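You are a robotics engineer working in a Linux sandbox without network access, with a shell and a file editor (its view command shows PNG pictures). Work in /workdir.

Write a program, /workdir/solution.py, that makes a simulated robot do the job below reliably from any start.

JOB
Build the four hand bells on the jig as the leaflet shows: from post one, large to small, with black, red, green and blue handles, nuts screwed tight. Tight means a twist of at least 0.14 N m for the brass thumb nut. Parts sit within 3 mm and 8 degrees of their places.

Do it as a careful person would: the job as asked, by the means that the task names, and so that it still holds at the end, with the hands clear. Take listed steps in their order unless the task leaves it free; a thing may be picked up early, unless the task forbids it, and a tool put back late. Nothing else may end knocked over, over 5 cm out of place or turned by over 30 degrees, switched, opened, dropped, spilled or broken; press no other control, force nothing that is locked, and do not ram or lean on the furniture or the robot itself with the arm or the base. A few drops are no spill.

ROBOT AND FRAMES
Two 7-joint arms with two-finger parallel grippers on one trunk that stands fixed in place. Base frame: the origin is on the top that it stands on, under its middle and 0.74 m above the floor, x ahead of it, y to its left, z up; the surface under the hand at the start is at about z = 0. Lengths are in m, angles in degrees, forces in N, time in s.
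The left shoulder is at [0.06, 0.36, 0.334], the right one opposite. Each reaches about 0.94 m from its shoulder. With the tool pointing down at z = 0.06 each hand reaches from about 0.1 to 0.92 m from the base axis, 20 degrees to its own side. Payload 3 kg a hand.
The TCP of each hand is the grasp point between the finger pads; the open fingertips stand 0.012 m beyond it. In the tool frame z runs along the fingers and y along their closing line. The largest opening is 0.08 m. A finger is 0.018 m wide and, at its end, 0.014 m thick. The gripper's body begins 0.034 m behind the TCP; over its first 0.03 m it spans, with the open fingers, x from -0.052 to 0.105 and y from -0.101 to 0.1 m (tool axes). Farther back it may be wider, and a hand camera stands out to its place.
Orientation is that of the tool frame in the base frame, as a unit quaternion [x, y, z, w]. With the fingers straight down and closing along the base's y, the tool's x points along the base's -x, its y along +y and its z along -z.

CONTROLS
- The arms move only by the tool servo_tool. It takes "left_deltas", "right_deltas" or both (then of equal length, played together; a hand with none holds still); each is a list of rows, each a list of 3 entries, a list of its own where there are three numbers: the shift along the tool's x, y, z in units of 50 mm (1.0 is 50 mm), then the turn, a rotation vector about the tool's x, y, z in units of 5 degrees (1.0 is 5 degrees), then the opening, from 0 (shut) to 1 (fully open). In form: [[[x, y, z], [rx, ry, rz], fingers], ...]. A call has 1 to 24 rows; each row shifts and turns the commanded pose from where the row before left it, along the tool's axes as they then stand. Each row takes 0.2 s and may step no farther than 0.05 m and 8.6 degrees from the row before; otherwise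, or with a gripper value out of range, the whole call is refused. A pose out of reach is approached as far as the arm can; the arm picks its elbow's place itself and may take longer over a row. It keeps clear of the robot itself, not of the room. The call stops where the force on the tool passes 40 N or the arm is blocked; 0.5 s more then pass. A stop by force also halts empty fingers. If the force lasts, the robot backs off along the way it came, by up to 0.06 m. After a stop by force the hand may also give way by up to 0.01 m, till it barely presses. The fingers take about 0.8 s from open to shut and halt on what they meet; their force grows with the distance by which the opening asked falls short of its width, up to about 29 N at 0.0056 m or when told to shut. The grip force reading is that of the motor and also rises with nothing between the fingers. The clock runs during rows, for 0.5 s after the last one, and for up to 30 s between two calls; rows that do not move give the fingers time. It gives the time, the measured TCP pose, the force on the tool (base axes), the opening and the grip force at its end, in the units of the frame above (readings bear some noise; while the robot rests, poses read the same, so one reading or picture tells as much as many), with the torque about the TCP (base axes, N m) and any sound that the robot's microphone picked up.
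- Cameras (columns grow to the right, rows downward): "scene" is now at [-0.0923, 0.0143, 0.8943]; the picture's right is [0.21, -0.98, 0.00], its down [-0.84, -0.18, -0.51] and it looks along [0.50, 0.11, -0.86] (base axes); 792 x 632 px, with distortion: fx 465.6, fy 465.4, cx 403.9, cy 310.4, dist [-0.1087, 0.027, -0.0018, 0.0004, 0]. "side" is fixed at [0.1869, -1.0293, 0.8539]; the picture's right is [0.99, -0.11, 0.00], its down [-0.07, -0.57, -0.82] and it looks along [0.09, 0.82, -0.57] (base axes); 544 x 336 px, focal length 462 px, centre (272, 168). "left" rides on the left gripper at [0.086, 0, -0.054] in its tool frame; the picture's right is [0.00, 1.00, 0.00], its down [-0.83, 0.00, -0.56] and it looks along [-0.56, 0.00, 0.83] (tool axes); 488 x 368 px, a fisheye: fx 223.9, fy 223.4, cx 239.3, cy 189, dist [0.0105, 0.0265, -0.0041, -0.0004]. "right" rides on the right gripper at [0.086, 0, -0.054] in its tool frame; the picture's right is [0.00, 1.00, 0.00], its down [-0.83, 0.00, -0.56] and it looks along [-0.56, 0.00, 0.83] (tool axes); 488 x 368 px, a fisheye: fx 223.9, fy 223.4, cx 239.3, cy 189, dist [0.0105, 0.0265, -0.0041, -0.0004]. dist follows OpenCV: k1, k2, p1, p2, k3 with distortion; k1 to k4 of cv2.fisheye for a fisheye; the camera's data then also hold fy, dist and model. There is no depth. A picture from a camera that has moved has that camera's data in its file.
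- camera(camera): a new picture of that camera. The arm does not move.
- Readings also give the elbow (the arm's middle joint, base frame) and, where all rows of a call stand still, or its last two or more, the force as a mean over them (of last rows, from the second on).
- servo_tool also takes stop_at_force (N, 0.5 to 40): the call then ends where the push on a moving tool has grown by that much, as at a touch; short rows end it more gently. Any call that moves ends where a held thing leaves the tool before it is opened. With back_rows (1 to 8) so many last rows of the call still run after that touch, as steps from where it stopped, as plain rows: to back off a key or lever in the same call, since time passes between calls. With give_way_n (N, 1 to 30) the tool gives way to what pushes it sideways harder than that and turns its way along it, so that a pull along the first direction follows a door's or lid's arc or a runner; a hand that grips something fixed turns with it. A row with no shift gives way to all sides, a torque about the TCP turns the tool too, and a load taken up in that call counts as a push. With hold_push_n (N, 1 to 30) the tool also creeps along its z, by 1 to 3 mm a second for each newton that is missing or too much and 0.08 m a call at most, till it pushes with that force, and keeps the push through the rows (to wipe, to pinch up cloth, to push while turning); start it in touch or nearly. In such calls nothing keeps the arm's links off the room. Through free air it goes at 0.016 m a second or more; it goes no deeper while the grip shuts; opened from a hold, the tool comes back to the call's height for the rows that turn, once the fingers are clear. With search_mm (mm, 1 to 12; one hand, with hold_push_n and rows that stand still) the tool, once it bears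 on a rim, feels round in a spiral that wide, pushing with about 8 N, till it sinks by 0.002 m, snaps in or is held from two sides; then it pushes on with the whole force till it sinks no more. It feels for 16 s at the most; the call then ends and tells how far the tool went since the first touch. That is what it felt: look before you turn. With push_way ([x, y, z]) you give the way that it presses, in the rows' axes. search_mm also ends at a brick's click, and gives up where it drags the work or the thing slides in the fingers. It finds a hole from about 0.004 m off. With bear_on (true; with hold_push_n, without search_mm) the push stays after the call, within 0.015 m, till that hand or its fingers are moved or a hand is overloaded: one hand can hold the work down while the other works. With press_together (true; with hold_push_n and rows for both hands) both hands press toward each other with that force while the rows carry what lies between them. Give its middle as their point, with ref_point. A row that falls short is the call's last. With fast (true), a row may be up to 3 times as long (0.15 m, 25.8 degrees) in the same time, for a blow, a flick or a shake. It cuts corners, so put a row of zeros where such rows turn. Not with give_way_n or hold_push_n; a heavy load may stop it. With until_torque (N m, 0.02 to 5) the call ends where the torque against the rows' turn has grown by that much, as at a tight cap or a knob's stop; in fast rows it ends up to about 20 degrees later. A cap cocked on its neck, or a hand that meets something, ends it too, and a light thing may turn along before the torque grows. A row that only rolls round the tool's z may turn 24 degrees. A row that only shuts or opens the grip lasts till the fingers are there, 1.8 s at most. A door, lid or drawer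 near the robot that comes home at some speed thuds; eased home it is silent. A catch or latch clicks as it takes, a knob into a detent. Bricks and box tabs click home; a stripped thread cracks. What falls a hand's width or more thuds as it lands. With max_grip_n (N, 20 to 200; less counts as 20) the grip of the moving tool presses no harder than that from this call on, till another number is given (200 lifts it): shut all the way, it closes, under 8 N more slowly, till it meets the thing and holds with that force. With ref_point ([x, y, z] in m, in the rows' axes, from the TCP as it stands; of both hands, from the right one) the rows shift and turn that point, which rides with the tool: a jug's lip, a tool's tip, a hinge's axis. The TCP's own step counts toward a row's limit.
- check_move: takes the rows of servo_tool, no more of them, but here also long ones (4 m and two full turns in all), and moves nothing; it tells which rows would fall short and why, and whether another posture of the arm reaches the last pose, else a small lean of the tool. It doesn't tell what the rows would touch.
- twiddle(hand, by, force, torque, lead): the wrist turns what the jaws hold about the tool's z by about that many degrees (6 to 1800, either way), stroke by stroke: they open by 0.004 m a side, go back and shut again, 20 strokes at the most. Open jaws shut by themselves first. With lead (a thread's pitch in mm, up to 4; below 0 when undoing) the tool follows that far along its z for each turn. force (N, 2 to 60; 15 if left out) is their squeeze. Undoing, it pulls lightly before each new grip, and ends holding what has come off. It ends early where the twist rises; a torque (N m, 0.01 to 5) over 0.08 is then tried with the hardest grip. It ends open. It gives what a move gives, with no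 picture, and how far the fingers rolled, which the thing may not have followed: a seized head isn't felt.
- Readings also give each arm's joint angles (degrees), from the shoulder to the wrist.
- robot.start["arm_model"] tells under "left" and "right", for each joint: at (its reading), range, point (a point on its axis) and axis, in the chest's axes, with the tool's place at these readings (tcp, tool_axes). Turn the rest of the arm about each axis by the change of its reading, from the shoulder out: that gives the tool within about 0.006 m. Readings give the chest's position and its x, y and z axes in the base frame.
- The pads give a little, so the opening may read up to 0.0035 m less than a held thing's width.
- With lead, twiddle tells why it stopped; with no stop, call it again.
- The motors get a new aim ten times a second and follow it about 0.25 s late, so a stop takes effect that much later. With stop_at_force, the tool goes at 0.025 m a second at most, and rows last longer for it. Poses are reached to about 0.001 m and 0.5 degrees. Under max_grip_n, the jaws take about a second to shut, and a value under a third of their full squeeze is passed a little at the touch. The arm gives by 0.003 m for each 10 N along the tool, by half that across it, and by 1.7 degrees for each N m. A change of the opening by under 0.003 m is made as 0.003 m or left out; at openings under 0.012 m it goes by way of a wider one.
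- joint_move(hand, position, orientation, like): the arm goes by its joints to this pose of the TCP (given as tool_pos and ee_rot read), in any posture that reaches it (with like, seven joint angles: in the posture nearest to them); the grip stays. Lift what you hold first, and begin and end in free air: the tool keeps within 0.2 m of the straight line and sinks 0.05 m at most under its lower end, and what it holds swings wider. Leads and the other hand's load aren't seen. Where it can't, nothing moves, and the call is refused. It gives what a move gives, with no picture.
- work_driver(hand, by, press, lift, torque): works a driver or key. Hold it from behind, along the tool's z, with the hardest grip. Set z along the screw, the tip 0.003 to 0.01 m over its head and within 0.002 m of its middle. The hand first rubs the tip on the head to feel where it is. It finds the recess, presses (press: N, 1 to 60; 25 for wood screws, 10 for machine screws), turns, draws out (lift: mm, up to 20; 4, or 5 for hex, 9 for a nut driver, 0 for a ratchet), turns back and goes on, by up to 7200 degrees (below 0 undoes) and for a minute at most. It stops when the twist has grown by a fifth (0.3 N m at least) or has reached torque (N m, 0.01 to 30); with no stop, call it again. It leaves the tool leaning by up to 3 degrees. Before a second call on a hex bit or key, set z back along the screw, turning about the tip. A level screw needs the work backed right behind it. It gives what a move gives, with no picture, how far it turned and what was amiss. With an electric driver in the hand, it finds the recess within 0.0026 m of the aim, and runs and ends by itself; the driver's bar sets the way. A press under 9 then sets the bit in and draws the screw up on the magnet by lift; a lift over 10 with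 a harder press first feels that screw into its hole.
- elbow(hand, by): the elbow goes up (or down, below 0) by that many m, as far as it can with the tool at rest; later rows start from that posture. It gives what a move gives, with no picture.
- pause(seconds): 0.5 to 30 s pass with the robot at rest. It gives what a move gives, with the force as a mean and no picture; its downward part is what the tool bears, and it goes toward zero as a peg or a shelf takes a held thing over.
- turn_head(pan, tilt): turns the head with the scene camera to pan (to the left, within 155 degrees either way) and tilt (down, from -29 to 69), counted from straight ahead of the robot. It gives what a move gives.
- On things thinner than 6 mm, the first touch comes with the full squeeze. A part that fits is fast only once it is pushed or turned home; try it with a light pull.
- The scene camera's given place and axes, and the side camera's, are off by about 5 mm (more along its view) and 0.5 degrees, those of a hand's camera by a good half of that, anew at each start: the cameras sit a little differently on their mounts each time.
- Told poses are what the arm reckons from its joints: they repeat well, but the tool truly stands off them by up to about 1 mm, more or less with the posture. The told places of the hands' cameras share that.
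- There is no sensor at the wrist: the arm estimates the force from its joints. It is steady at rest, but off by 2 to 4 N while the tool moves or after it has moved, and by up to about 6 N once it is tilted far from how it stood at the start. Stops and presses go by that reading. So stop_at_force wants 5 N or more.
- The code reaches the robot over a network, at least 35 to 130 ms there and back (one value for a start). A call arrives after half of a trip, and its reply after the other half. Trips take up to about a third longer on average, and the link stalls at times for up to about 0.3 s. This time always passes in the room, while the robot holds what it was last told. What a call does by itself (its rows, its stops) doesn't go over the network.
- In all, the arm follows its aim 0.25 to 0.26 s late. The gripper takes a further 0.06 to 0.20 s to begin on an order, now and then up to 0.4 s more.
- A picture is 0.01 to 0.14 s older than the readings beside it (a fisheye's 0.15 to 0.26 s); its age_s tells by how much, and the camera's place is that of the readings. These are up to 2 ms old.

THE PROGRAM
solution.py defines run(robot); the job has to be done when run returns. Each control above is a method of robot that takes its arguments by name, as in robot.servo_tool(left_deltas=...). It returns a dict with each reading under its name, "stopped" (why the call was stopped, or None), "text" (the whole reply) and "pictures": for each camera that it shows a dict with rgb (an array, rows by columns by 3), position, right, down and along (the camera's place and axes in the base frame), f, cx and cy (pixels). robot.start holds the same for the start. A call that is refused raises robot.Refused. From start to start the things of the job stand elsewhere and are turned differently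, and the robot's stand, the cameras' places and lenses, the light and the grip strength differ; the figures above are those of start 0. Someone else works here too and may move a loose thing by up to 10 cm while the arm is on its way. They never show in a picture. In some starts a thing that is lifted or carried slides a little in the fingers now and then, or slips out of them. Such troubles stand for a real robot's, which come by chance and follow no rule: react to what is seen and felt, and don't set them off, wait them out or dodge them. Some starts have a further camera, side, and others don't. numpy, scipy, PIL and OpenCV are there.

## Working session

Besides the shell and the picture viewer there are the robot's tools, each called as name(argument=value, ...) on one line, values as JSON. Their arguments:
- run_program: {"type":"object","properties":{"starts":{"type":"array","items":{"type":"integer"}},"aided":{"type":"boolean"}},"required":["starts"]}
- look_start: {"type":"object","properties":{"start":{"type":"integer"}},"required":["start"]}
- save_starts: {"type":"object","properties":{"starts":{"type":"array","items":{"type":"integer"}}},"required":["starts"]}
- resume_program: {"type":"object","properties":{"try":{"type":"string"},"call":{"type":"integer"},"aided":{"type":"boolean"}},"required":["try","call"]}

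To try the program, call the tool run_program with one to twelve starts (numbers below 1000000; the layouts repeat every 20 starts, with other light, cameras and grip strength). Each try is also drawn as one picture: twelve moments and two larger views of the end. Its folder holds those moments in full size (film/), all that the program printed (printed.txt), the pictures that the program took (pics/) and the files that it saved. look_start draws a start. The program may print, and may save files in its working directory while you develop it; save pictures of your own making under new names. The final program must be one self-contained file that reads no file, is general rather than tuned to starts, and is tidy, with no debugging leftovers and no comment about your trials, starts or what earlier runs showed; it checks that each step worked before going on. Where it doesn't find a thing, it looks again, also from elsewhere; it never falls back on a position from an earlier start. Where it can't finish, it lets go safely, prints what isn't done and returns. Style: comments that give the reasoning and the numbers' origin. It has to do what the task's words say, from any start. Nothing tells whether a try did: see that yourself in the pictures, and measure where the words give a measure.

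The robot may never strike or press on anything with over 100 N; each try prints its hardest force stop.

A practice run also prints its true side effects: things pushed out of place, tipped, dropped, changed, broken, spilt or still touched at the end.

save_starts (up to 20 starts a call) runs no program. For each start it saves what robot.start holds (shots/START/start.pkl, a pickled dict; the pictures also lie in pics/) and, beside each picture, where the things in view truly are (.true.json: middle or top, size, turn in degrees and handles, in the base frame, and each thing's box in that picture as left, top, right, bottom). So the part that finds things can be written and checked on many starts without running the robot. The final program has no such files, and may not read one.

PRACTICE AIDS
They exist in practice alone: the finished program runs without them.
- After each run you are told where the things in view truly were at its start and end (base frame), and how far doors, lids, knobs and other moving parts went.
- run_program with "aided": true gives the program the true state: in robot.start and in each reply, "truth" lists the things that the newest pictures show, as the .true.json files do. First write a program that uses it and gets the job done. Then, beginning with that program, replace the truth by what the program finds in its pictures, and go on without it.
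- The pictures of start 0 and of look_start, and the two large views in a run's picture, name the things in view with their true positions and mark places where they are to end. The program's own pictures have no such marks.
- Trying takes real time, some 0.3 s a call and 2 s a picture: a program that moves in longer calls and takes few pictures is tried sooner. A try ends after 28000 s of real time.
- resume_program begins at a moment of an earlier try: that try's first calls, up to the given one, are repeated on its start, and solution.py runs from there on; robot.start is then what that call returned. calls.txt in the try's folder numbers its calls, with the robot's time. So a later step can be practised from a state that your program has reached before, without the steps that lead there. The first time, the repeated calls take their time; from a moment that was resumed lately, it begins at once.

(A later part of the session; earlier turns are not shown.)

```bash
cd /workdir/dev; cat p5_plan.py p6_bench.py
```

```text
# ------------------------------------------------------------------------ keeping the hand clear

def block(centre, top, radius=0.0, yaw=0.0, length=0.0, width=0.0):
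    """An obstacle: all that lies under `top` and within `radius` of a level rectangle."""
    return [*centre[:2], *heading(yaw)[:2], length / 2, width / 2, radius, top]


def part_blocks(part):
    blocks = []
    for (low, low_radius), (high, high_radius) in zip(part.shape.profile, part.shape.profile[1:]):
        middle, radius = part.base + part.axis * (low + high) / 2, max(low_radius, high_radius)
        if part.upright:
            blocks.append(block(middle, part.base[2] + high, radius))
        else:
            blocks.append(block(middle, middle[2] + radius, 0, bearing(part.axis), high - low, 2 * radius))
    return blocks


def rim_blocks(tray):
    length, width = tray.length - RIM_WIDTH, tray.width - RIM_WIDTH
    return [block(tray.point(side * along / 2, side * across / 2, 0), RIM_TOP, RIM_WIDTH / 2, tray.yaw, length - along, width - across)
            for side in (-1, 1) for along, across in ((length, 0), (0, width))]


# The arm that is not at work is parked pointing away from the job. A shoulder is 0.26 wide across
# its arm but only 0.12 along it, so this leaves the other hand the most room.
PARK_YAW, PARK_REACH = {"left": 115, "right": -115}, 0.6
# The robot itself: the head's pole with its foot and bracket, and the arms' bases and shoulders.
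ROBOT_BLOCKS = [block([-0.01, 0], 1.0, 0.04), block([0, 0], 0.1, 0.06), block([0.02, 0], 0.11, 0, 0, 0.12, 0.05),
                *(block(shoulder, 0.14, 0.085) for shoulder in SHOULDER.values()),
                *(block(SHOULDER[side], 0.45, 0.065, yaw + 90, 0.14) for side, yaw in PARK_YAW.items())]
WALL = block([0.72 + 0.5, 0], 1.0, 0, 0, 1.0, 4.0)  # it stands at x = 0.74 behind the table


def clearance(points, blocks):
    """The least distance from points to blocks, or 5 cm if it is more; negative inside one."""
    x, y, cos, sin, half_length, half_width, radius, top = blocks.T
    middle = points.mean(0)
    reach = np.linalg.norm(points - middle, axis=1).max() + 0.05
    near = (np.hypot(x - middle[0], y - middle[1]) < reach + half_length + half_width + radius) & (top > points[:, 2].min() - 0.05)
    x, y, cos, sin, half_length, half_width, radius, top = blocks[near].T
    dx, dy = points[:, :1] - x, points[:, 1:2] - y
    beside = np.hypot(np.maximum(abs(dx * cos + dy * sin) - half_length, 0), np.maximum(abs(dy * cos - dx * sin) - half_width, 0))
    return np.maximum(beside - radius, points[:, 2:] - top).min(initial=0.05)


def box_points(xs, ys, zs, spacing):
    """Points on the faces of a box; its bounds and their spacing are in mm."""
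    steps = [np.linspace(low, high, 1 + math.ceil(abs(high - low) / spacing)) for low, high in (xs, ys, zs)]
    grid = np.stack(np.meshgrid(*steps, indexing="ij"), -1) * MM
    inside = np.zeros(grid.shape[:3], bool)
    inside[1:-1, 1:-1, 1:-1] = True
    return grid[~inside]


FINGERTIP, FINGER_HALF_WIDTH = 0.012, 0.009
# The hand behind its fingers, in tool axes, as measured in pictures: the palm, the box on its
# back, the camera with its bracket, and the wrist.
HAND_BODY = np.vstack([box_points((-20, 20), (-103, 103), (-60, -34), 10), box_points((-30, 30), (-103, 103), (-100, -60), 20),
                       box_points((-52, -26), (-16, 16), (-80, -38), 10), box_points((20, 70), (-16, 16), (-80, -57), 10),
                       box_points((80, 92), (-16, 16), (-80, -45), 10), box_points((92, 105), (-16, 16), (-80, -60), 10),
                       box_points((44, 88), (-30, 30), (-160, -120), 20),
                       *(circle(-z * UP, radius, 24)[0] for z, radius in ((0.1, 0.045), (0.14, 0.05), (0.2, 0.06), (0.29, 0.05)))])


@cache
def finger_points(width, opening):
    """The room that the fingers need to close from an opening to a width. They thicken upward."""
    one = np.vstack([box_points((-9, 9), (width / MM / 2, opening / MM / 2 + thickness), zs, 3.5)
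                     for zs, thickness in (((-5, 12), 14), ((-13, -5), 20), ((-34, -13), 26))])
    return np.vstack([one, one * [1, -1, 1]])


def finger_drop(pitch):
    """How far the fingers' lowest corner hangs under the TCP."""
    return FINGERTIP * math.cos(math.radians(pitch)) + FINGER_HALF_WIDTH * abs(math.sin(math.radians(pitch)))


def reach_merit(side, point, axes):
    """How easily an arm reaches a pose and the one above it at the travel height; -inf if not."""
    if point[2] > TRAVEL_Z:
        return -math.inf
    merit = min(25, *(best_posture(side, at(point, z), axes)[1] for z in (point[2], TRAVEL_Z)))
    # A forearm that reaches across the robot comes near the head's pole.
    x, y, _ = point - SHOULDER[side]
    share = -SHOULDER[side][1] / y if y * SHOULDER[side][1] < 0 else math.inf
    return merit - 2000 * max(0, 0.15 - SHOULDER[side][0] - share * x) if share < 0.85 else merit


def room_merit(point, axes, width, opening, blocks):
    """How much room the hand has at a pose; -inf if it has none. The fingers' places are known to
    a millimetre or two, the rest of the hand and what it passes only to several."""
    fingers = clearance(point + finger_points(width, opening) @ axes.T, blocks)
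    if fingers <= 0:
        return -math.inf
    body = point + HAND_BODY @ axes.T
    rest = min(clearance(body, blocks), body[:, 2].min() - TRAY_FLOOR)
    return 40 * min(fingers / (5 * MM), 1) + 40 * min(rest / (20 * MM), 1) if rest > 4 * MM else -math.inf


@dataclass(eq=False)
class Grip:
    """A way of holding a part: the TCP's pose, the part's width there and the opening to come in with."""
    side: str
    point: np.ndarray
    yaw: float
    pitch: float
    width: float
    opening: float
    merit: float = 0.0

    @property
    def axes(self):
        return hand_axes(self.yaw, self.pitch)


def best_of(options, blocks, wanted=lambda grip: True):
    """The grip with the most merit, to which reach and room are added; None if none will do."""
    reachable = [replace(grip, merit=grip.merit + reach_merit(grip.side, grip.point, grip.axes)) for grip in options]
    best = None
    for grip in sorted(reachable, key=lambda grip: -grip.merit):
        bar = best.merit if best else -math.inf
        if grip.merit + 80 <= bar or grip.merit == -math.inf:
            break
        grip.merit += room_merit(grip.point, grip.axes, grip.width, grip.opening, blocks)
        if grip.merit > bar and wanted(grip):
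            best = grip
    return best
# ------------------------------------------------------------------ what is known of the table

TRAYS = {"felt": (CUP_TRAY_SIZE, HOLDERS), "card": (SMALL_TRAY_SIZE, PEGS)}
SMALL_PARTS = [FERRULE, *HANDLES, NUT]


class Bench:
    """The two arms and all that the cameras have shown so far."""

    def __init__(self, robot):
        self.robot = robot
        self.arms = {side: Arm(robot, side) for side in SHOULDER}
        self.jig, self.trays, self.clutter = None, {}, np.zeros((0, 3))
        self.loose = {colour: [] for colour in TRAYS}  # the parts last seen in and around each tray
        self.bells = [[] for _ in range(4)]  # the parts on each post
        self.failed_parts = []  # one entry for each time that a loose part could not be picked up

    def blocks(self, spare=()):
        """Everything that the hand has to miss, but for the parts in `spare`."""
        jig, cup_tray, small_tray = self.jig, self.trays["felt"], self.trays["card"]
        blocks = [*ROBOT_BLOCKS, WALL, *rim_blocks(cup_tray), *rim_blocks(small_tray),
                  block(jig.centre, PLATE_TOP, 0, jig.yaw, jig.length, jig.width)]
        blocks += [block(post_top(jig, index), POST_TOP, 0, jig.yaw, POST_WIDTH, POST_WIDTH) for index in range(4)]
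        blocks += [block(cup_tray.point(*place, 0), HOLDER_TOP, 0, cup_tray.yaw, HOLDER_WIDTH, HOLDER_WIDTH) for place in HOLDERS]
        blocks += [block(small_tray.point(*place, 0), PEG_TOP, 2.5 * MM) for place in PEGS]
        blocks += [block(cell, cell[2], CLUTTER_CELL / 2) for cell in self.clutter]
        for parts in (*self.loose.values(), *self.bells):
            blocks += [piece for part in parts if all(part is not other for other in spare) for piece in part_blocks(part)]
        return np.array(blocks)

    def floor_under(self, point):
        """The height that a loose part rests at; None on the jig, the clutter and the robot."""
        on_clutter = (np.linalg.norm(self.clutter[:, :2] - point[:2], axis=1) < 0.7 * CLUTTER_CELL).any()
        if on_clutter or self.jig.holds(point, 5 * MM) or clearance(at(point, 0)[None], np.array([*ROBOT_BLOCKS, WALL])) < 0:
            return None
        return TRAY_FLOOR if any(tray.holds(point) for tray in self.trays.values()) else 0.0

    def park(self, arm):
        """Swings an arm back, clear of the other arm and of the head's view."""
        if not arm.parked:
            yaw = PARK_YAW[arm.side]
            arm.go(at(SHOULDER[arm.side] + PARK_REACH * heading(yaw), TRAVEL_Z), hand_axes(yaw))
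            arm.parked = True

    def take(self, side):
        """One arm works at a time, while the other is parked."""
        for arm in self.arms.values():
            if arm.side != side:
                self.park(arm)
        self.arms[side].parked = False
        return self.arms[side]

    def view_of(self, target, distance, yaw, lean, sides=tuple(SHOULDER)):
        """A picture by whichever open hand gets its camera to the given place most easily."""
        options = []
        for side, turn, pitch in product(sides, range(-60, 61, 15), range(0, 46, 9)):
            point, _ = viewpoint(target, distance, yaw + turn, lean, pitch)
            # The optical axis leans 34 degrees at pitch 0; the lower part of the picture shows the hand.
            off_centre = abs(lean + pitch - 25)
            options.append(Grip(side, point, yaw + turn, pitch, FULL_OPENING, FULL_OPENING,
                                -abs(turn) - 2 * off_centre + (20 if not self.arms[side].parked else 0)))
        pose = best_of(options, self.blocks())
        if pose is None:
            raise Trouble(f"no hand gets a view of {np.round(target, 2)}")
        arm = self.take(pose.side)
        arm.opening = FULL_OPENING
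        arm.go(pose.point, pose.axes)
        return arm.look()

    def overview(self, centre, distance=0.28):
        """Two pictures from above, from places apart, so that heights show and highlights move."""
        side = min(SHOULDER, key=lambda side: apart(centre, SHOULDER[side]))
        radial = bearing(centre - SHOULDER[side])
        return [self.view_of(at(centre + way * 0.04 * heading(radial + 90), 0), distance, radial + way * 25, 0, [side])
                for way in (-1, 1)]

    def look_from_head(self):
        """Finds the jig, the trays and the clutter roughly, to about a centimetre."""
        for arm in self.arms.values():
            arm.move(np.array([min(arm.point[0], TRAVEL_X), arm.point[1], TRAVEL_Z]))
            self.park(arm)
        for pan, tilt in ((10, 66), (25, 60), (-10, 60)):
            self.robot.turn_head(pan=pan, tilt=tilt)
            time.sleep(0.3)
            view = View(self.robot.camera(camera="scene")["pictures"]["scene"])
            middle = np.array([0.35, 0.1, 0])
            jig = find_frame(view, "jig", JIG_SIZE, PLATE_TOP, middle, 0.6)
            trays = {colour: find_frame(view, colour, size, TRAY_FLOOR, middle, 0.6) for colour, (size, _) in TRAYS.items()}
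            if jig and all(trays.values()):
                self.jig, self.trays, self.clutter = jig, trays, find_clutter(view, [jig, *trays.values()])
                return
        raise Trouble("the jig and its two trays are not in sight")

    def calibrate(self, colour):
        """Looks a tray over with the nearer hand, and finds how that hand's camera is mounted."""
        side = min(SHOULDER, key=lambda side: apart(self.trays[colour].centre, SHOULDER[side]))
        arm, views = self.arms[side], []
        for distance in (0.34, 0.28, 0.31, 0.26):
            aimed_at = self.trays[colour].centre
            views += self.overview(aimed_at, distance)
            arm.mount, sharpness = fit_mount(views)
            latest = [View(view.picture, arm.mount) for view in views[-2:]]
            found = self.refit_tray(colour, latest) and apart(self.trays[colour].centre, aimed_at) < 0.03
            log("calibrate", sharpness, found)
            if found and len(views) > 2 and sharpness > 0.6:
                self.stock(colour, latest)
                return
        raise Trouble(f"the {side} camera does not show the tray and its own fingers clearly")

    def refit_tray(self, colour, views):
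        """Notes where views show a tray. Returns whether they do."""
        tray, strength = find_tray(views, colour, *TRAYS[colour], self.trays[colour].centre)
        log("tray", strength)
        if strength > 0.3:
            self.trays[colour] = tray
        return strength > 0.3

    def read_jig(self):
        """Looks at both long sides of the jig. The digits are on one, and run from left to right."""
        for distance in (0.19, 0.22):
            yaws = self.jig.yaw + 90, self.jig.yaw - 90
            views = [self.view_of(at(self.jig.centre - self.jig.width / 2 * heading(yaw), 0.012), distance, yaw, 30) for yaw in yaws]
            self.jig, strength = refit_frame(views, self.jig, jig_outline, 0.018)
            contrasts = [digit_contrast(view, self.jig) for view in views]
            if strength > 0.35 and abs(contrasts[0] - contrasts[1]) > 0.12:
                if contrasts[1] > contrasts[0]:
                    self.jig = self.jig.reversed()
                return
        raise Trouble("the digits on the jig cannot be made out")

    def stock(self, colour, views, centre=None):
        """Notes the parts that views show around a place, by default their tray."""
        tray = self.trays[colour]
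        placed = [part.shape for bell in self.bells for part in bell]
        shapes = [shape for shape in (CUPS if colour == "felt" else SMALL_PARTS)
                  if placed.count(shape) < (4 if shape in (FERRULE, NUT) else 1)]
        seen = find_parts(views, shapes, tray.centre if centre is None else centre, self.floor_under)
        if colour == "felt" and centre is None:
            seen += find_rods(views, tray)
        elsewhere = [] if centre is None else [part for part in self.loose[colour] if apart(part.base, centre) > SEARCH_HALF]
        self.loose[colour] = seen + elsewhere

    def sightings(self, shape):
        """Yields lists of the loose parts of a shape: first those by their tray, then any others on the table.
        Standing parts come before lying ones, and parts that have given trouble come last."""
        colour = "card" if shape in SMALL_PARTS else "felt"
        home = self.trays[colour].centre
        low, high = sorted(tray.centre[1] for tray in self.trays.values())
        places = [np.array([x, y, 0]) for x in (0.24, 0.46) for y in np.linspace(low - 0.1, high + 0.1, 5)]
        for place in [None] + sorted(places, key=lambda place: apart(place, home)):
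            try:
                views = self.overview(home if place is None else place)
            except Trouble as trouble:
                print(trouble)
                continue
            if place is None:
                self.refit_tray(colour, views)
            self.stock(colour, views, place)
            parts = [part for part in self.loose[colour] if part.shape is shape and self.failures_at(part) < 4
                     and (place is None or apart(part.base, place) < SEARCH_HALF)]
            yield sorted(parts, key=lambda part: (self.failures_at(part), not part.upright))

    def failures_at(self, part):
        return sum(apart(part.middle, old.middle) < 0.008 and old.shape is part.shape for old in self.failed_parts)
```

```bash
cd /workdir/dev; cat p7_job.py
```

```text
# ------------------------------------------------------------------------------------- the job

# The leaflet's steps in order, each for posts one to four.
LEAFLET = [[ROD] * 4, CUPS, [FERRULE] * 4, HANDLES, [NUT] * 4]
ROD_TIP = POST_TOP + ROD.height
SHANK_LENGTH = 0.013
CUP_TOP = 0.075  # every cup hangs by its crown on the rod's collar
NUT_START = 5.5 * MM  # how far a nut slips onto the rod before its thread takes
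PALM_ROOM = 0.027  # how far a rod may come up between the fingers; the palm is 0.034 behind the TCP
FLOOR_GAP = 1.5 * MM
THREAD_PITCH_MM = 0.8
NUT_TURN = 2190  # how far a nut turns till it bears on the handle
NUT_TORQUE = 0.2  # N m; well over the 0.14 asked for, and under what makes the pads slip
# Offsets (forward, sideways) in mm to try when a part does not go on. Forward comes first, since
# a picture tells distance less well than direction. A bore finds the rod from about 1.3 mm off.
PECKS = [(0, 0), (1.4, 0), (-1.4, 0), (0.6, 1.3), (-0.6, -1.3), (-0.6, 1.3), (0.6, -1.3),
         (2.9, 0), (-2.9, 0), (2.1, 1.4), (-2.1, -1.4), (-2.1, 1.4), (2.1, -1.4)]


def grip_height(shape):
    """Where a part is taken, from its base: where it is widest and straight-sided."""
    if shape in CUPS:
        return shape.height - 0.014
    return {ROD: 0.059, FERRULE: 0.005, NUT: 0.0055}.get(shape, 0.040)


def home_height(shape):
    """Where a part's base comes to rest on the bell; for the nut, before it is screwed down."""
    if shape in CUPS:
        return CUP_TOP - shape.height
    return {ROD: POST_TOP, FERRULE: CUP_TOP, NUT: ROD_TIP - NUT_START}.get(shape, CUP_TOP + FERRULE.height)


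def entry_height(shape):
    """Where a part's base is when it meets the post's top or the rod's tip."""
    if shape in CUPS:
        return ROD_TIP - shape.height + 3 * MM
    return POST_TOP + SHANK_LENGTH if shape is ROD else ROD_TIP


def pitch_range(shape):
    """How far the hand can pitch with a standing part's grip before its camera or its back meets the floor."""
    return (-45, 60) if grip_height(shape) > 0.03 else (-30, 45)


def safe_tilt(shape):
    """A part let go at this tilt falls back on its base: two thirds of the angle at which it would tip."""
    return 2 / 3 * math.degrees(math.atan2(shape.profile[0, 1], 0.45 * shape.height)) if shape not in HANDLES else 6


def hover(grip, top):
    """Where the hand looks from at a thing's top: that then lies straight ahead of the fingers,
    and in the clear over them in the picture."""
    rise = max(0.055, 0.08 - top[2])
    return top + rise * (UP + math.tan(math.radians(grip.pitch)) * heading(grip.yaw))


class Builder(Bench):
    """The steps of the job."""

    def __init__(self, robot):
        super().__init__(robot)
        self.failed_grips = []
        self.grip, self.held = None, None  # the last grip, and the part in it in tool axes
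        self.stood = False  # whether that part stood when it was taken
        self.tight = [False] * 4

    # Picking up.

    def untried(self, grip):
        """The grip, with less merit if one like it has failed."""
        alike = sum(apart(grip.point, old.point) < 0.012 and abs(wrap(grip.yaw - old.yaw, 180)) < 25 for old in self.failed_grips)
        return replace(grip, merit=grip.merit - 60 * alike)

    def standing_grip(self, part, index):
        """The best grip on a standing part from which it can also be put on its post."""
        height = grip_height(part.shape)
        width = 2 * part.shape.radius_at(height)
        options = []
        for side, yaw, pitch in product(SHOULDER, range(0, 360, 15), (0, 15, 30, 45, -15)):
            point = part.base + max(height, finger_drop(pitch) + FLOOR_GAP) * UP
            for spare, shift in ((12, 0), (6, 0), (8, 3), (8, -3)):
                merit = spare - 4 * abs(shift) - 0.4 * abs(pitch) - 20 * self.arms[side].parked
                options.append(self.untried(Grip(side, point + shift * MM * heading(yaw), yaw, pitch, width, width + spare * MM, merit)))
        blocks = self.blocks([part])

        def workable(grip):
            above = hover(grip, part.top)
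            sight = np.linspace(part.top, above + grip.axes @ CAMERA_IN_TOOL, 20)
            return (clearance(sight[1:], blocks) > 4 * MM and best_of([replace(grip, point=above)], blocks)
                    and self.placing(grip, part.seen_from(grip.point, grip.axes), index))

        return best_of(options, blocks, workable)

    def pick_standing(self, part, grip):
        arm = self.take(grip.side)
        arm.opening = grip.opening
        arm.go(hover(grip, part.top), grip.axes)
        log("hover", grip)
        seen = recognise(arm.look(), part, 6 * MM)
        if seen is None:
            raise Trouble(f"the {part.shape.name} is not where it was seen")
        self.close_on(seen, replace(grip, point=grip.point + seen.base - part.base))
        self.forget(part)

    def close_on(self, part, grip):
        """Comes straight down round a part, takes it and lifts it."""
        arm = self.arms[grip.side]
        arm.set_fingers(grip.opening)
        arm.move(at(grip.point, arm.point[2]))
        arm.move(at(grip.point, part.hoops()[..., 2].max() + finger_drop(grip.pitch) + 5 * MM))
        if not arm.lower_to(grip.point[2]):
            raise Trouble(f"a finger met something beside the {part.shape.name}")
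        # The fingers centre the part between them; along the pads it stays where it stood.
        self.grip, self.held, self.stood = grip, part.seen_from(arm.reached, grip.axes), part.upright
        self.held.base[1] -= (self.held.base + self.held.axis * grip_height(part.shape))[1]
        gap = arm.set_fingers(0)
        log("gap", part, gap, grip)
        if not -3.5 * MM < gap - grip.width < 2.5 * MM:
            self.let_go()
            raise Trouble(f"the fingers closed to {gap / MM:.1f} mm on the {part.shape.name}")
        arm.rise()
        self.check_hold()

    def holding(self):
        return self.arms[self.grip.side].reading("finger_gap") > max(self.grip.width - 5 * MM, 2 * MM)

    def check_hold(self):
        if not self.holding():
            raise Trouble(f"the {self.held.shape.name} slipped out of the fingers")

    def let_go(self):
        self.arms[self.grip.side].set_fingers(self.grip.width + 0.012)
        self.held = None

    def put_back(self):
        """Returns the held part to where it was taken from."""
        arm = self.arms[self.grip.side]
        arm.go(self.grip.point + (0.06 + ROD_HANG) * UP, self.grip.axes)
        arm.lower_to(self.grip.point[2])
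        self.let_go()
        arm.rise()

    def forget(self, part):
        self.loose = {colour: [other for other in parts if other is not part] for colour, parts in self.loose.items()}

    # Putting on.

    def axis_of(self, index):
        """The top of the post, or the tip of the rod in it, as last seen."""
        bell = self.bells[index]
        return at(bell[0].base, ROD_TIP) if bell else post_top(self.jig, index)

    def placing(self, grip, held, index):
        """The hand's best pose for letting a held part go on a post; None if there is none."""
        shape, lift = held.shape, -(grip.axes @ held.base)[2]
        base = at(self.axis_of(index), max(home_height(shape), ROD_TIP - PALM_ROOM - lift if self.bells[index] else 0))
        # The rod's square shank stands square to its tray, and has to be square to the jig.
        yaws = grip.yaw + self.jig.yaw - self.trays["felt"].yaw + np.arange(0, 360, 90) if shape is ROD else range(0, 360, 15)
        # Looking across the jig, the camera has the plain table behind the rod.
        options = [self.untried(replace(grip, point=base - hand_axes(yaw, grip.pitch) @ held.base, yaw=yaw, opening=grip.width + 0.012,
                                        merit=15 * abs(math.sin(math.radians(yaw - self.jig.yaw))))) for yaw in yaws]
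        return best_of(options, self.blocks(self.bells[index]),
                       lambda pose: reach_merit(pose.side, self.aiming_point(pose, held, index), pose.axes) > -math.inf)

    def aiming_point(self, pose, held, index):
        """The hand's place for a look at the post or rod: the held part is above and beyond it."""
        lowest = self.axis_of(index)[2] + 0.015 + (ROD_HANG if held.shape is ROD else 0)
        return at(self.axis_of(index), lowest) + (held.shape.radius + 0.012) * heading(pose.yaw) - pose.axes @ held.base

    def aim(self, view, index):
        """Where a view shows the post's top or the rod's tip."""
        bell, expected = self.bells[index], self.axis_of(index)
        if bell:
            last = replace(bell[-1], base=at(expected, bell[-1].base[2]))
            outline = last.shape.outline(view, last.base)
            if last.shape is not ROD:
                outline = joined(outline, shaft_outline(view, expected, ROD_TIP - last.top[2]))
        else:
            outline = post_outline(self.jig, index)
        shift, strength = fit_shift([(view, outline)], 6 * MM)
        log("aim", index, expected, shift, strength)
        if strength < 0.25:
            raise Trouble(f"post {index + 1} is not where it was seen")
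        if not bell and socket_covered([view], expected + shift):
            raise Trouble(f"something covers the socket of post {index + 1}")
        return expected + shift

    def put_on(self, index):
        """Feels the held part into the post or onto its rod, and lets go of it as low as the palm allows."""
        arm, held = self.arms[self.grip.side], self.held
        pose = self.placing(self.grip, held, index)
        if pose is None:
            raise Trouble(f"the hand finds no room over post {index + 1}")
        log("pose", pose)
        self.failed_grips.append(pose)
        arm.go(self.aiming_point(pose, held, index), pose.axes)
        self.check_hold()
        target = self.aim(arm.look(), index)
        entry = at(target, entry_height(held.shape)) - pose.axes @ held.base
        arm.move(at(entry, arm.point[2]))
        scale = 2.0 if held.shape in CUPS else 1.0
        for count, (forward, sideways) in enumerate(PECKS):
            spot = entry + scale * MM * (forward * heading(pose.yaw) + sideways * heading(pose.yaw + 90))
            arm.centre_on(spot + 4 * MM * UP)
            arm.lower_to(entry[2] - 7.5 * MM, step=2 * MM)
            self.check_hold()
            log("peck", count, (arm.reached - entry), arm.reading("finger_gap"))
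            if arm.reached[2] < entry[2] - 4 * MM:
                break
            arm.move(at(arm.point, entry[2] + 4 * MM))
        else:
            raise Trouble(f"the {held.shape.name} does not go on post {index + 1}")
        if arm.reached[2] > pose.point[2] + 1 * MM:
            arm.lower_to(pose.point[2] - 0.5 * MM)
        log("down", arm.reached - pose.point)
        if held.shape is ROD and arm.reached[2] > pose.point[2] + 4 * MM:
            raise Trouble(f"the rod does not go home in post {index + 1}")
        self.let_go()
        self.failed_grips.pop()
        above = hover(pose, at(target, ROD_TIP + (NUT.height if held.shape is NUT else 0)))
        arm.move(at(arm.point, above[2]))
        arm.move(above)
        if not self.confirm(held.shape, index, arm.look()):
            raise Trouble(f"the {held.shape.name} does not show on post {index + 1}")

    def confirm(self, shape, index, view):
        """Whether a view shows a part in its place on a bell; if so, it is noted there."""
        seen = recognise(view, Part(shape, at(self.axis_of(index), home_height(shape)), UP), 6 * MM if shape is ROD else 3 * MM)
        if seen:
            self.bells[index].append(seen)
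        return seen is not None

    def inspect(self, shape, index):
        """Looks at a post from two more sides for a part that may have gone on it unseen."""
        target = at(self.axis_of(index), home_height(shape) + shape.height / 2)
        return any(self.confirm(shape, index, self.view_of(target, 0.17, self.jig.yaw + turn, 25)) for turn in (90, -90))

    # Parts that lie on their side.

    def lying_grip(self, part):
        """The best grip on a lying part: if there is room, one from which it can be stood up."""
        shape, floor, along = part.shape, self.floor_under(part.middle), bearing(part.axis)
        low, high = pitch_range(shape)
        options = []
        for side, turn, pitch in product(SHOULDER, (0, 180, 90, -90), (45, 35, 25, 12, 0, -12, -22, -30)):
            across = turn in (0, 180)
            centre = part.base + part.axis * grip_height(shape) if across else part.middle
            width = 2 * shape.radius_at(grip_height(shape)) if across else shape.height
            # The hand draws back along its fingers till they clear the floor.
            back = max(0, floor + FLOOR_GAP + finger_drop(pitch) - centre[2]) / math.cos(math.radians(pitch))
            if width > 0.06 or back > FINGERTIP:
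                continue
            tilt = max(0, 90 - (pitch - low if turn == 0 else high - pitch)) if across else 90
            merit = 200 - 2 * tilt if tilt <= safe_tilt(shape) else -4 * back / MM - abs(pitch)
            for spare, shift in ((12, 0), (7, 0)) if across else ((10, 0), (8, 3), (8, -3)):
                point = centre - back * hand_axes(along + turn, pitch)[:, 2] + shift * MM * heading(along + turn)
                options.append(self.untried(Grip(side, point, along + turn, pitch, width, width + spare * MM,
                                                 merit + spare - 20 * self.arms[side].parked)))
        return best_of(options, self.blocks([part]))

    def look_closely(self, part):
        """Corrects a loose part's pose from a near view."""
        side = min(SHOULDER, key=lambda side: apart(part.base, SHOULDER[side]))
        view = self.view_of(part.middle, 0.17, bearing(part.base - SHOULDER[side]), 0)
        if part.upright:
            seen = recognise(view, part, 6 * MM)
        else:
            seen, fit = fit_pose([view], part.shape, part.middle, self.floor_under(part.middle))
            log("lying", part, seen, fit)
            seen = seen if fit > 0.45 and not seen.upright else None
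        if seen is None:
            raise Trouble(f"the {part.shape.name} is not as it seemed")
        part.base, part.axis = seen.base, seen.axis

    def drag(self, part):
        """Presses the shut fingertips on a part that no grip gets at, and slides it toward more room."""
        self.look_closely(part)
        blocks, surface = self.blocks([part]), part.hoops().reshape(-1, 3)
        crest = surface[surface[:, 2] > surface[:, 2].max() - 0.3 * MM].mean(0)
        footprint = surface * [1, 1, 0] + (self.floor_under(part.middle) + 2 * MM) * UP
        now = min(0, clearance(footprint, blocks))

        def gain(way):
            rooms = [clearance(footprint + share * way, blocks) for share in np.linspace(0.1, 1, 10)]
            return rooms[-1] if min(rooms) > now - 0.5 * MM and self.on_table(part.middle + way) else -math.inf

        way = max((length * heading(yaw) for length in (0.02, 0.03, 0.04) for yaw in range(0, 360, 15)), key=gain)
        # A lying part rolls back under the fingertips, so they start behind their middle.
        lead = 0 if part.upright else -0.005
        options = [self.untried(Grip(side, crest + FINGERTIP * UP + lead * unit(way) + shift * MM * heading(yaw + turn), yaw, 0, 0, 0,
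                                     20 * abs(heading(yaw + 90) @ unit(way)) - 3 * shift - 20 * self.arms[side].parked))
                   for side, yaw, (shift, turn) in product(SHOULDER, range(0, 360, 15), [(0, 0), *product((3, 6), range(0, 360, 90))])]
        press = best_of(options, blocks, lambda grip: best_of([replace(grip, point=grip.point + way)], blocks))
        log("drag", part, way, gain(way), press)
        if press is None or gain(way) <= now:
            raise Trouble(f"the {part.shape.name} is hemmed in")
        self.failed_grips.append(press)
        arm = self.take(press.side)
        arm.opening = 0
        arm.go(press.point + 0.06 * UP, press.axes)
        arm.move(press.point + 5 * MM * UP)
        if arm.lower_to(press.point[2] - 4 * MM, step=2 * MM):
            raise Trouble(f"the fingertips missed the {part.shape.name}")
        log("pressed", arm.reached - press.point, arm.reading("ft_force"))
        arm.glide(arm.point + way, step=4 * MM, hold_push_n=5)
        log("dragged", arm.reached - press.point, arm.reading("ft_force"))
        arm.move(arm.point + 0.02 * UP)

    def stand_up(self, part):
        """Turns a lying part upright, or first lays it where there is room for that."""
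        self.look_closely(part)
        grip = self.lying_grip(part)
        if grip is None:
            raise Trouble(f"the hand finds no room at the lying {part.shape.name}")
        self.failed_grips.append(grip)
        self.take(grip.side).go(at(grip.point, grip.point[2] + 0.07), grip.axes)
        self.close_on(part, grip)
        self.failed_grips.pop()
        self.forget(part)
        self.set_down()

    def set_down(self):
        """Puts the held part on a free spot: upright if the hand can turn it so far, else lying with
        its top away from the arm, which is how it is stood up most easily."""
        grip, held, blocks = self.grip, self.held, self.blocks()
        arm, tray = self.arms[grip.side], self.trays["card" if held.shape in SMALL_PARTS else "felt"]
        spots = [at(spot, self.floor_under(spot)) for spot in level_grid(tray.centre, 0.24, 0.02).reshape(-1, 3)
                 if self.floor_under(spot) is not None and self.on_table(spot)]

        def appeal(spot):
            room = clearance(spot[None], blocks) - held.shape.radius
            return min(room, 0.035) - 0.1 * apart(spot, tray.centre) - 0.3 * max(0, 0.4 - apart(spot, SHOULDER[grip.side]))

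        options = []
        for spot, yaw, pitch in product(sorted(spots, key=appeal)[-12:], range(0, 360, 20), {grip.pitch, *range(-50, 66, 5)}):
            part = held.carried(np.zeros(3), hand_axes(yaw, pitch))
            tilt = math.degrees(math.acos(min(1, part.axis[2])))
            if tilt <= safe_tilt(held.shape):
                merit = 300 - 3 * tilt
            elif pitch == grip.pitch:
                merit = -abs(wrap(bearing(part.axis) - bearing(spot - SHOULDER[grip.side])))
            else:
                continue
            lift = max(-part.hoops()[..., 2].min(), finger_drop(pitch) + 0.5 * MM) + 0.5 * MM
            options.append(replace(grip, point=spot + lift * UP - at(part.middle, 0), yaw=yaw, pitch=pitch,
                                   opening=grip.width + 0.012, merit=merit + 2000 * appeal(spot)))
        pose = best_of(options, blocks)
        log("set_down", pose, held.carried(pose.point, pose.axes) if pose else None)
        if pose is None:
            raise Trouble(f"there is no room to put the {held.shape.name} down")
        arm.go(pose.point + 0.03 * UP, pose.axes)
        self.check_hold()
        arm.lower_to(pose.point[2], step=3 * MM)
        self.let_go()
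        arm.move(arm.point + 0.06 * UP)

    def on_table(self, point):
        """Parts are laid out up to 0.05 beyond the trays' rims, so the table reaches that far."""
        centres = np.array([tray.centre for tray in self.trays.values()])
        return (STAND_FRONT + 0.04 < point[0] < centres[:, 0].max() + 0.12
                and centres[:, 1].min() - 0.19 < point[1] < centres[:, 1].max() + 0.19)

    # Screwing.

    def tighten(self, index):
        """Takes the nut on a rod from straight above and screws it down on the handle."""
        nut = self.bells[index][-1]
        width = 2 * NUT.radius
        options = [self.untried(Grip(side, nut.base + 0.011 * UP, yaw, 0, width, width + 0.012, -20 * self.arms[side].parked))
                   for side, yaw in product(SHOULDER, range(0, 360, 15))]
        blocks = self.blocks(self.bells[index])
        # A stroke of twiddle rolls the hand by up to 90 degrees each way; where room is short, less is asked for.
        for sweep in (90, 60, 40, 20):
            grip = best_of(options, blocks, lambda grip: all(
                best_of([replace(grip, yaw=grip.yaw + turn)], blocks) for turn in range(-sweep, sweep + 1, 10)))
            if grip:
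                break
        if grip is None:
            raise Trouble(f"no hand can turn the nut on post {index + 1}")
        arm = self.take(grip.side)
        arm.opening = grip.opening
        self.failed_grips.append(grip)
        arm.go(hover(grip, nut.top), grip.axes)
        log("hover", grip)
        seen = recognise(arm.look(), nut, 4 * MM)
        if seen is None:
            raise Trouble(f"the nut does not show on post {index + 1}")
        arm.move(at(seen.base, arm.point[2]))
        if not arm.lower_to(grip.point[2]):
            raise Trouble(f"a finger met the nut on post {index + 1}")
        rolled, ending = 0, None
        while rolled < 1.5 * NUT_TURN and not ending:
            arm.reply = self.robot.twiddle(hand=arm.side, by=900 if sweep == 90 else 2 * sweep, lead=THREAD_PITCH_MM, torque=NUT_TORQUE)
            rolled, ending = rolled + arm.reply["fingers rolled"], arm.reply["stopped"]
            log("twiddle", sweep, rolled, arm.reached, arm.reading("torque"), arm.reading("joint angles"), arm.reading("finger_gap"))
        arm.take_stock()
        arm.set_fingers(grip.opening)
        arm.rise()
        if "rose to the torque asked for" not in (ending or ""):
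            raise Trouble(f"the nut on post {index + 1} did not get tight: {ending}")
        self.failed_grips.pop()
        self.tight[index] = True

    # The steps.

    def fetch(self, shape, index):
        """Gets a standing part into a hand; a lying one is stood up and then looked for again."""
        for parts in self.sightings(shape):
            for part in parts:
                grip = self.standing_grip(part, index) if part.upright else self.lying_grip(part)
                log("chosen", part, grip)
                if grip:
                    self.failed_parts.append(part)
                    self.failed_grips.append(grip)
                    if part.upright:
                        self.pick_standing(part, grip)
                    else:
                        self.stand_up(part)
                    self.failed_parts.pop()
                    self.failed_grips.remove(grip)
                    return
            if parts and shape is not ROD:
                self.failed_parts.append(replace(parts[0]))
                self.drag(parts[0])
                return
        raise Missing(f"no {shape.name} is to be seen within reach")

    def recover(self):
        """Lifts the hands clear after a step went wrong, and notes if a held part is gone."""
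        for arm in self.arms.values():
            arm.rise()
        if self.held and not self.holding():
            self.held = None

    def add(self, shape, index):
        """Puts a part on its post, with new looks and other grips after each setback."""
        tries_in_hand, doubtful, searches = 0, False, 0
        for _ in range(14):
            try:
                if self.held and tries_in_hand < 3 and self.stood:
                    tries_in_hand, doubtful = tries_in_hand + 1, True
                    self.put_on(index)
                    return
                if self.held:
                    self.put_back()
                if doubtful and self.inspect(shape, index):
                    return
                tries_in_hand, doubtful = 0, False
                self.fetch(shape, index)
            except Trouble as trouble:
                print(f"{trouble}; trying again")
                self.recover()
                searches += isinstance(trouble, Missing)
                if searches == 2:
                    break
        if self.held:
            self.put_back()

    def screw_down(self, index):
        for _ in range(4):
            try:
                return self.tighten(index)
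            except Trouble as trouble:
                print(f"{trouble}; trying again")
                self.recover()

    def build(self):
        self.look_from_head()
        for colour in TRAYS:
            self.calibrate(colour)
        self.read_jig()
        for step, shapes in enumerate(LEAFLET):
            for index, shape in enumerate(shapes):
                if len(self.bells[index]) == step:
                    self.add(shape, index)
                if len(self.bells[index]) == len(LEAFLET):
                    self.screw_down(index)

    def leave(self):
        """Frees both hands and takes them away from the work."""
        self.recover()
        if self.held:
            self.put_back()
        for arm in self.arms.values():
            self.park(arm)

    def undone(self):
        """What is still to do, in words."""
        for index, bell in enumerate(self.bells):
            lacking = [shapes[index].name for shapes in LEAFLET[len(bell):]]
            if lacking:
                yield f"bell {index + 1} lacks: {', '.join(lacking)}"
            elif not self.tight[index]:
                yield f"the nut of bell {index + 1} is not tight"


def run(robot):
    builder = Builder(robot)
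    for stage in (builder.build, builder.leave):
        try:
            stage()
        except (Trouble, robot.Refused) as trouble:
            print(f"Stopped: {trouble}")
    undone = list(builder.undone())
    print("Not done: " + "; ".join(undone) if undone else "All four bells are built and their nuts are tight.")
```

```bash
cd /workdir; ls runs | tail -12; ls runs/023*; cat dev/show.py dev/lib.py dev/exp.sh; cat dev/x.py | head -60
```

```text
015_start0
016_start0
017_start0
017_start16
018_start0
019_start0
020_start0
021_start0
022_start0
023_start0
023_start14
023_start16
runs/023_start0:
calls.txt
film
film.png
log.txt
pics
printed.txt
solution.py
truth.jsonl

runs/023_start14:
calls.txt
film
film.png
log.txt
pics
printed.txt
solution.py
truth.jsonl

runs/023_start16:
calls.txt
film
film.png
log.txt
pics
printed.txt
solution.py
truth.jsonl
import sys,glob
from lib import *
def pics(d): return sorted(glob.glob(f'/workdir/runs/{d}/pics/*.png'),key=lambda f:(int(f.split('/')[-1].split('_')[0]),f))
def nth(d,n):
    P=[f for f in pics(d) if not f.split('/')[-1].startswith('000_')]
    return P[n-1]
def mounts(d):
    l=[l for l in open(f'/workdir/runs/{d}/log.txt') if ' mounts ' in l][-1]
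    return {k:np.array(v) for k,v in json.loads(l.split('mounts ')[1]).items()}
def view(d,n):
    f=nth(d,n);side=f[:-4].split('_')[-1]
    return View(pic(f),mounts(d).get(side,np.zeros(6)))
def crop(v,c,r=70,k=3,outline=None):
    im=cv2.resize(bgr(v.rgb),None,fx=k,fy=k,interpolation=cv2.INTER_CUBIC)
    if outline is not None:
        for u in v.pixels(outline[0]): cv2.circle(im,tuple(((u+.5)*k-.5).round().astype(int)),1,(0,0,255),-1)
    u=(v.pixels(np.array(c,float))*k).astype(int);im=cv2.copyMakeBorder(im,r*k,r*k,r*k,r*k,0)
    return im[u[1]:u[1]+2*r*k,u[0]:u[0]+2*r*k]
if __name__=='__main__':
    ims=[]
    for n in sys.argv[2:]:
        im=cv2.imread(nth(sys.argv[1],int(n)));cv2.putText(im,n,(5,20),0,0.7,(0,255,255),2);ims.append(im)
    sheet(ims,'a.png',3,488)
import glob,json,sys,numpy as np,cv2
np.set_printoptions(precision=2,suppress=True,linewidth=170)
import os
for f in sorted(glob.glob('/workdir/dev/p[0-9]_*.py')): exec(compile(open(f).read(),f,'exec'))
from sheet import sheet
def log(*a): pass
def pic(png):
    p=json.load(open(png[:-4]+'.json')); p['rgb']=cv2.imread(png)[...,::-1].copy(); return p
def survey(d):
    s=json.load(open(d+'/survey.json'));P={}
    for f in sorted(glob.glob(d+'/pics/*.png'))[4:]:
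        p=pic(f)
        if 'scene' in f: P['scene']=p;continue
        for t,pos in s['tags']:
            if t not in P and np.allclose(pos,p['position'],atol=2e-4): P[t]=p;break
    return P,s['truth']
def bgr(x): return np.clip(x,0,255).astype(np.uint8)[...,::-1].copy()
STARTS=(0,3,7,8,12,13,16)
_M={}
def calibrated(s,run='012'):
    d=f'/workdir/runs/{run}_start{s}';P,T=survey(d);A=json.load(open(d+'/survey.json'))['aims'];V={'scene':View(P['scene'])}
    for side,use,off in(('right',('tray0','tray1','digit0'),[85.9,0.3,-54.9]),('left',('cups0','cups1','rod_0'),[86.2,0,-53.6])):
        vs=[View(P[t]) for t in use];v=vs[-1]
        C=np.array([[0,1,0],[-0.826,0,-0.5636],[-0.5636,0,0.826]]);R=v.axes.T@C
        m,e=fit_mount(vs);_M[s,side]=m,e
        for t in P:
            if t!='scene' and (side=='left')==('cup' in t or 'rod' in t): V[t]=View(P[t],m);V[t].tool=V[t].axes.T@C
    return V,T,A
def sideview(v,o,x0,x1,y0,y1,s=8,g=0.7):
    d=np.array(o)-v.eye;d[2]=0;d=unit(d);ex=np.array([d[1],-d[0],0])
    a=np.arange(x0,x1,1/s);b=np.arange(y1,y0,-1/s);A,B=np.meshgrid(a,b)
    im=bgr(255*(v.sample(v.rgb,np.array(o)+(A[...,None]*ex+B[...,None]*UP)*1e-3)/230)**g)
    for x in range(-60,60,5):
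        for y in range(0,200,5):
            if x0<=x<x1 and y0<=y<y1:
                cv2.circle(im,(int((x-x0)*s),int((y1-y)*s)),1,(0,0,255) if x else (255,255,0),-1)
                if y%10==0: cv2.putText(im,str(y),(0,int((y1-y)*s)+4),0,0.4,(0,0,255))
    return im
#!/bin/bash
# usage: exp.sh < body  -> builds an experiment as solution.py
cd /workdir/dev
( cat base0.py base1.py; sed -n '1,/^if __name__/p' kin.py | sed '$d'; cat ) > ../solution.py
import re
def _run(robot):
    b=Builder(robot);L,R=b.arms['left'],b.arms['right']
    for a in (L,R): a.move(np.array([min(a.point[0], TRAVEL_X), a.point[1], TRAVEL_Z]));b.park(a)
    def chk(a,rows):
        t=robot.check_move(**{a.side+'_deltas':rows})['text']
        if 'every row' in t: return None,''
        m=re.search(r'row (\d+): ([^;]*);',t);return int(m.group(1)),m.group(2)[-3:]
    for py in (115,100,85,70):
        R.go(np.array([.36,.2,.27]),hand_axes(100))
        L.go(at(SHOULDER['left']+.6*heading(py),.27),hand_axes(py))
        for az in (-20,-45,-65):
            out=heading(az);res=[]
            for turn in (180,135,90,225):
                r=[]
                for z in (.27,.152):
                    try: R.go(at(SHOULDER['left']+.26*out,z),hand_axes(az+turn))
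                    except Trouble as e: r.append('X');continue
                    row,why=chk(R,R.rows_to(at(SHOULDER['left']+.14*out,z),R.axes,0.005001))
                    r.append(f"{260-5*(row or 25)}{why if why!='arm' else ''}")
                res.append(f"t{turn}:"+'/'.join(r))
            log(py,az,*res)
```

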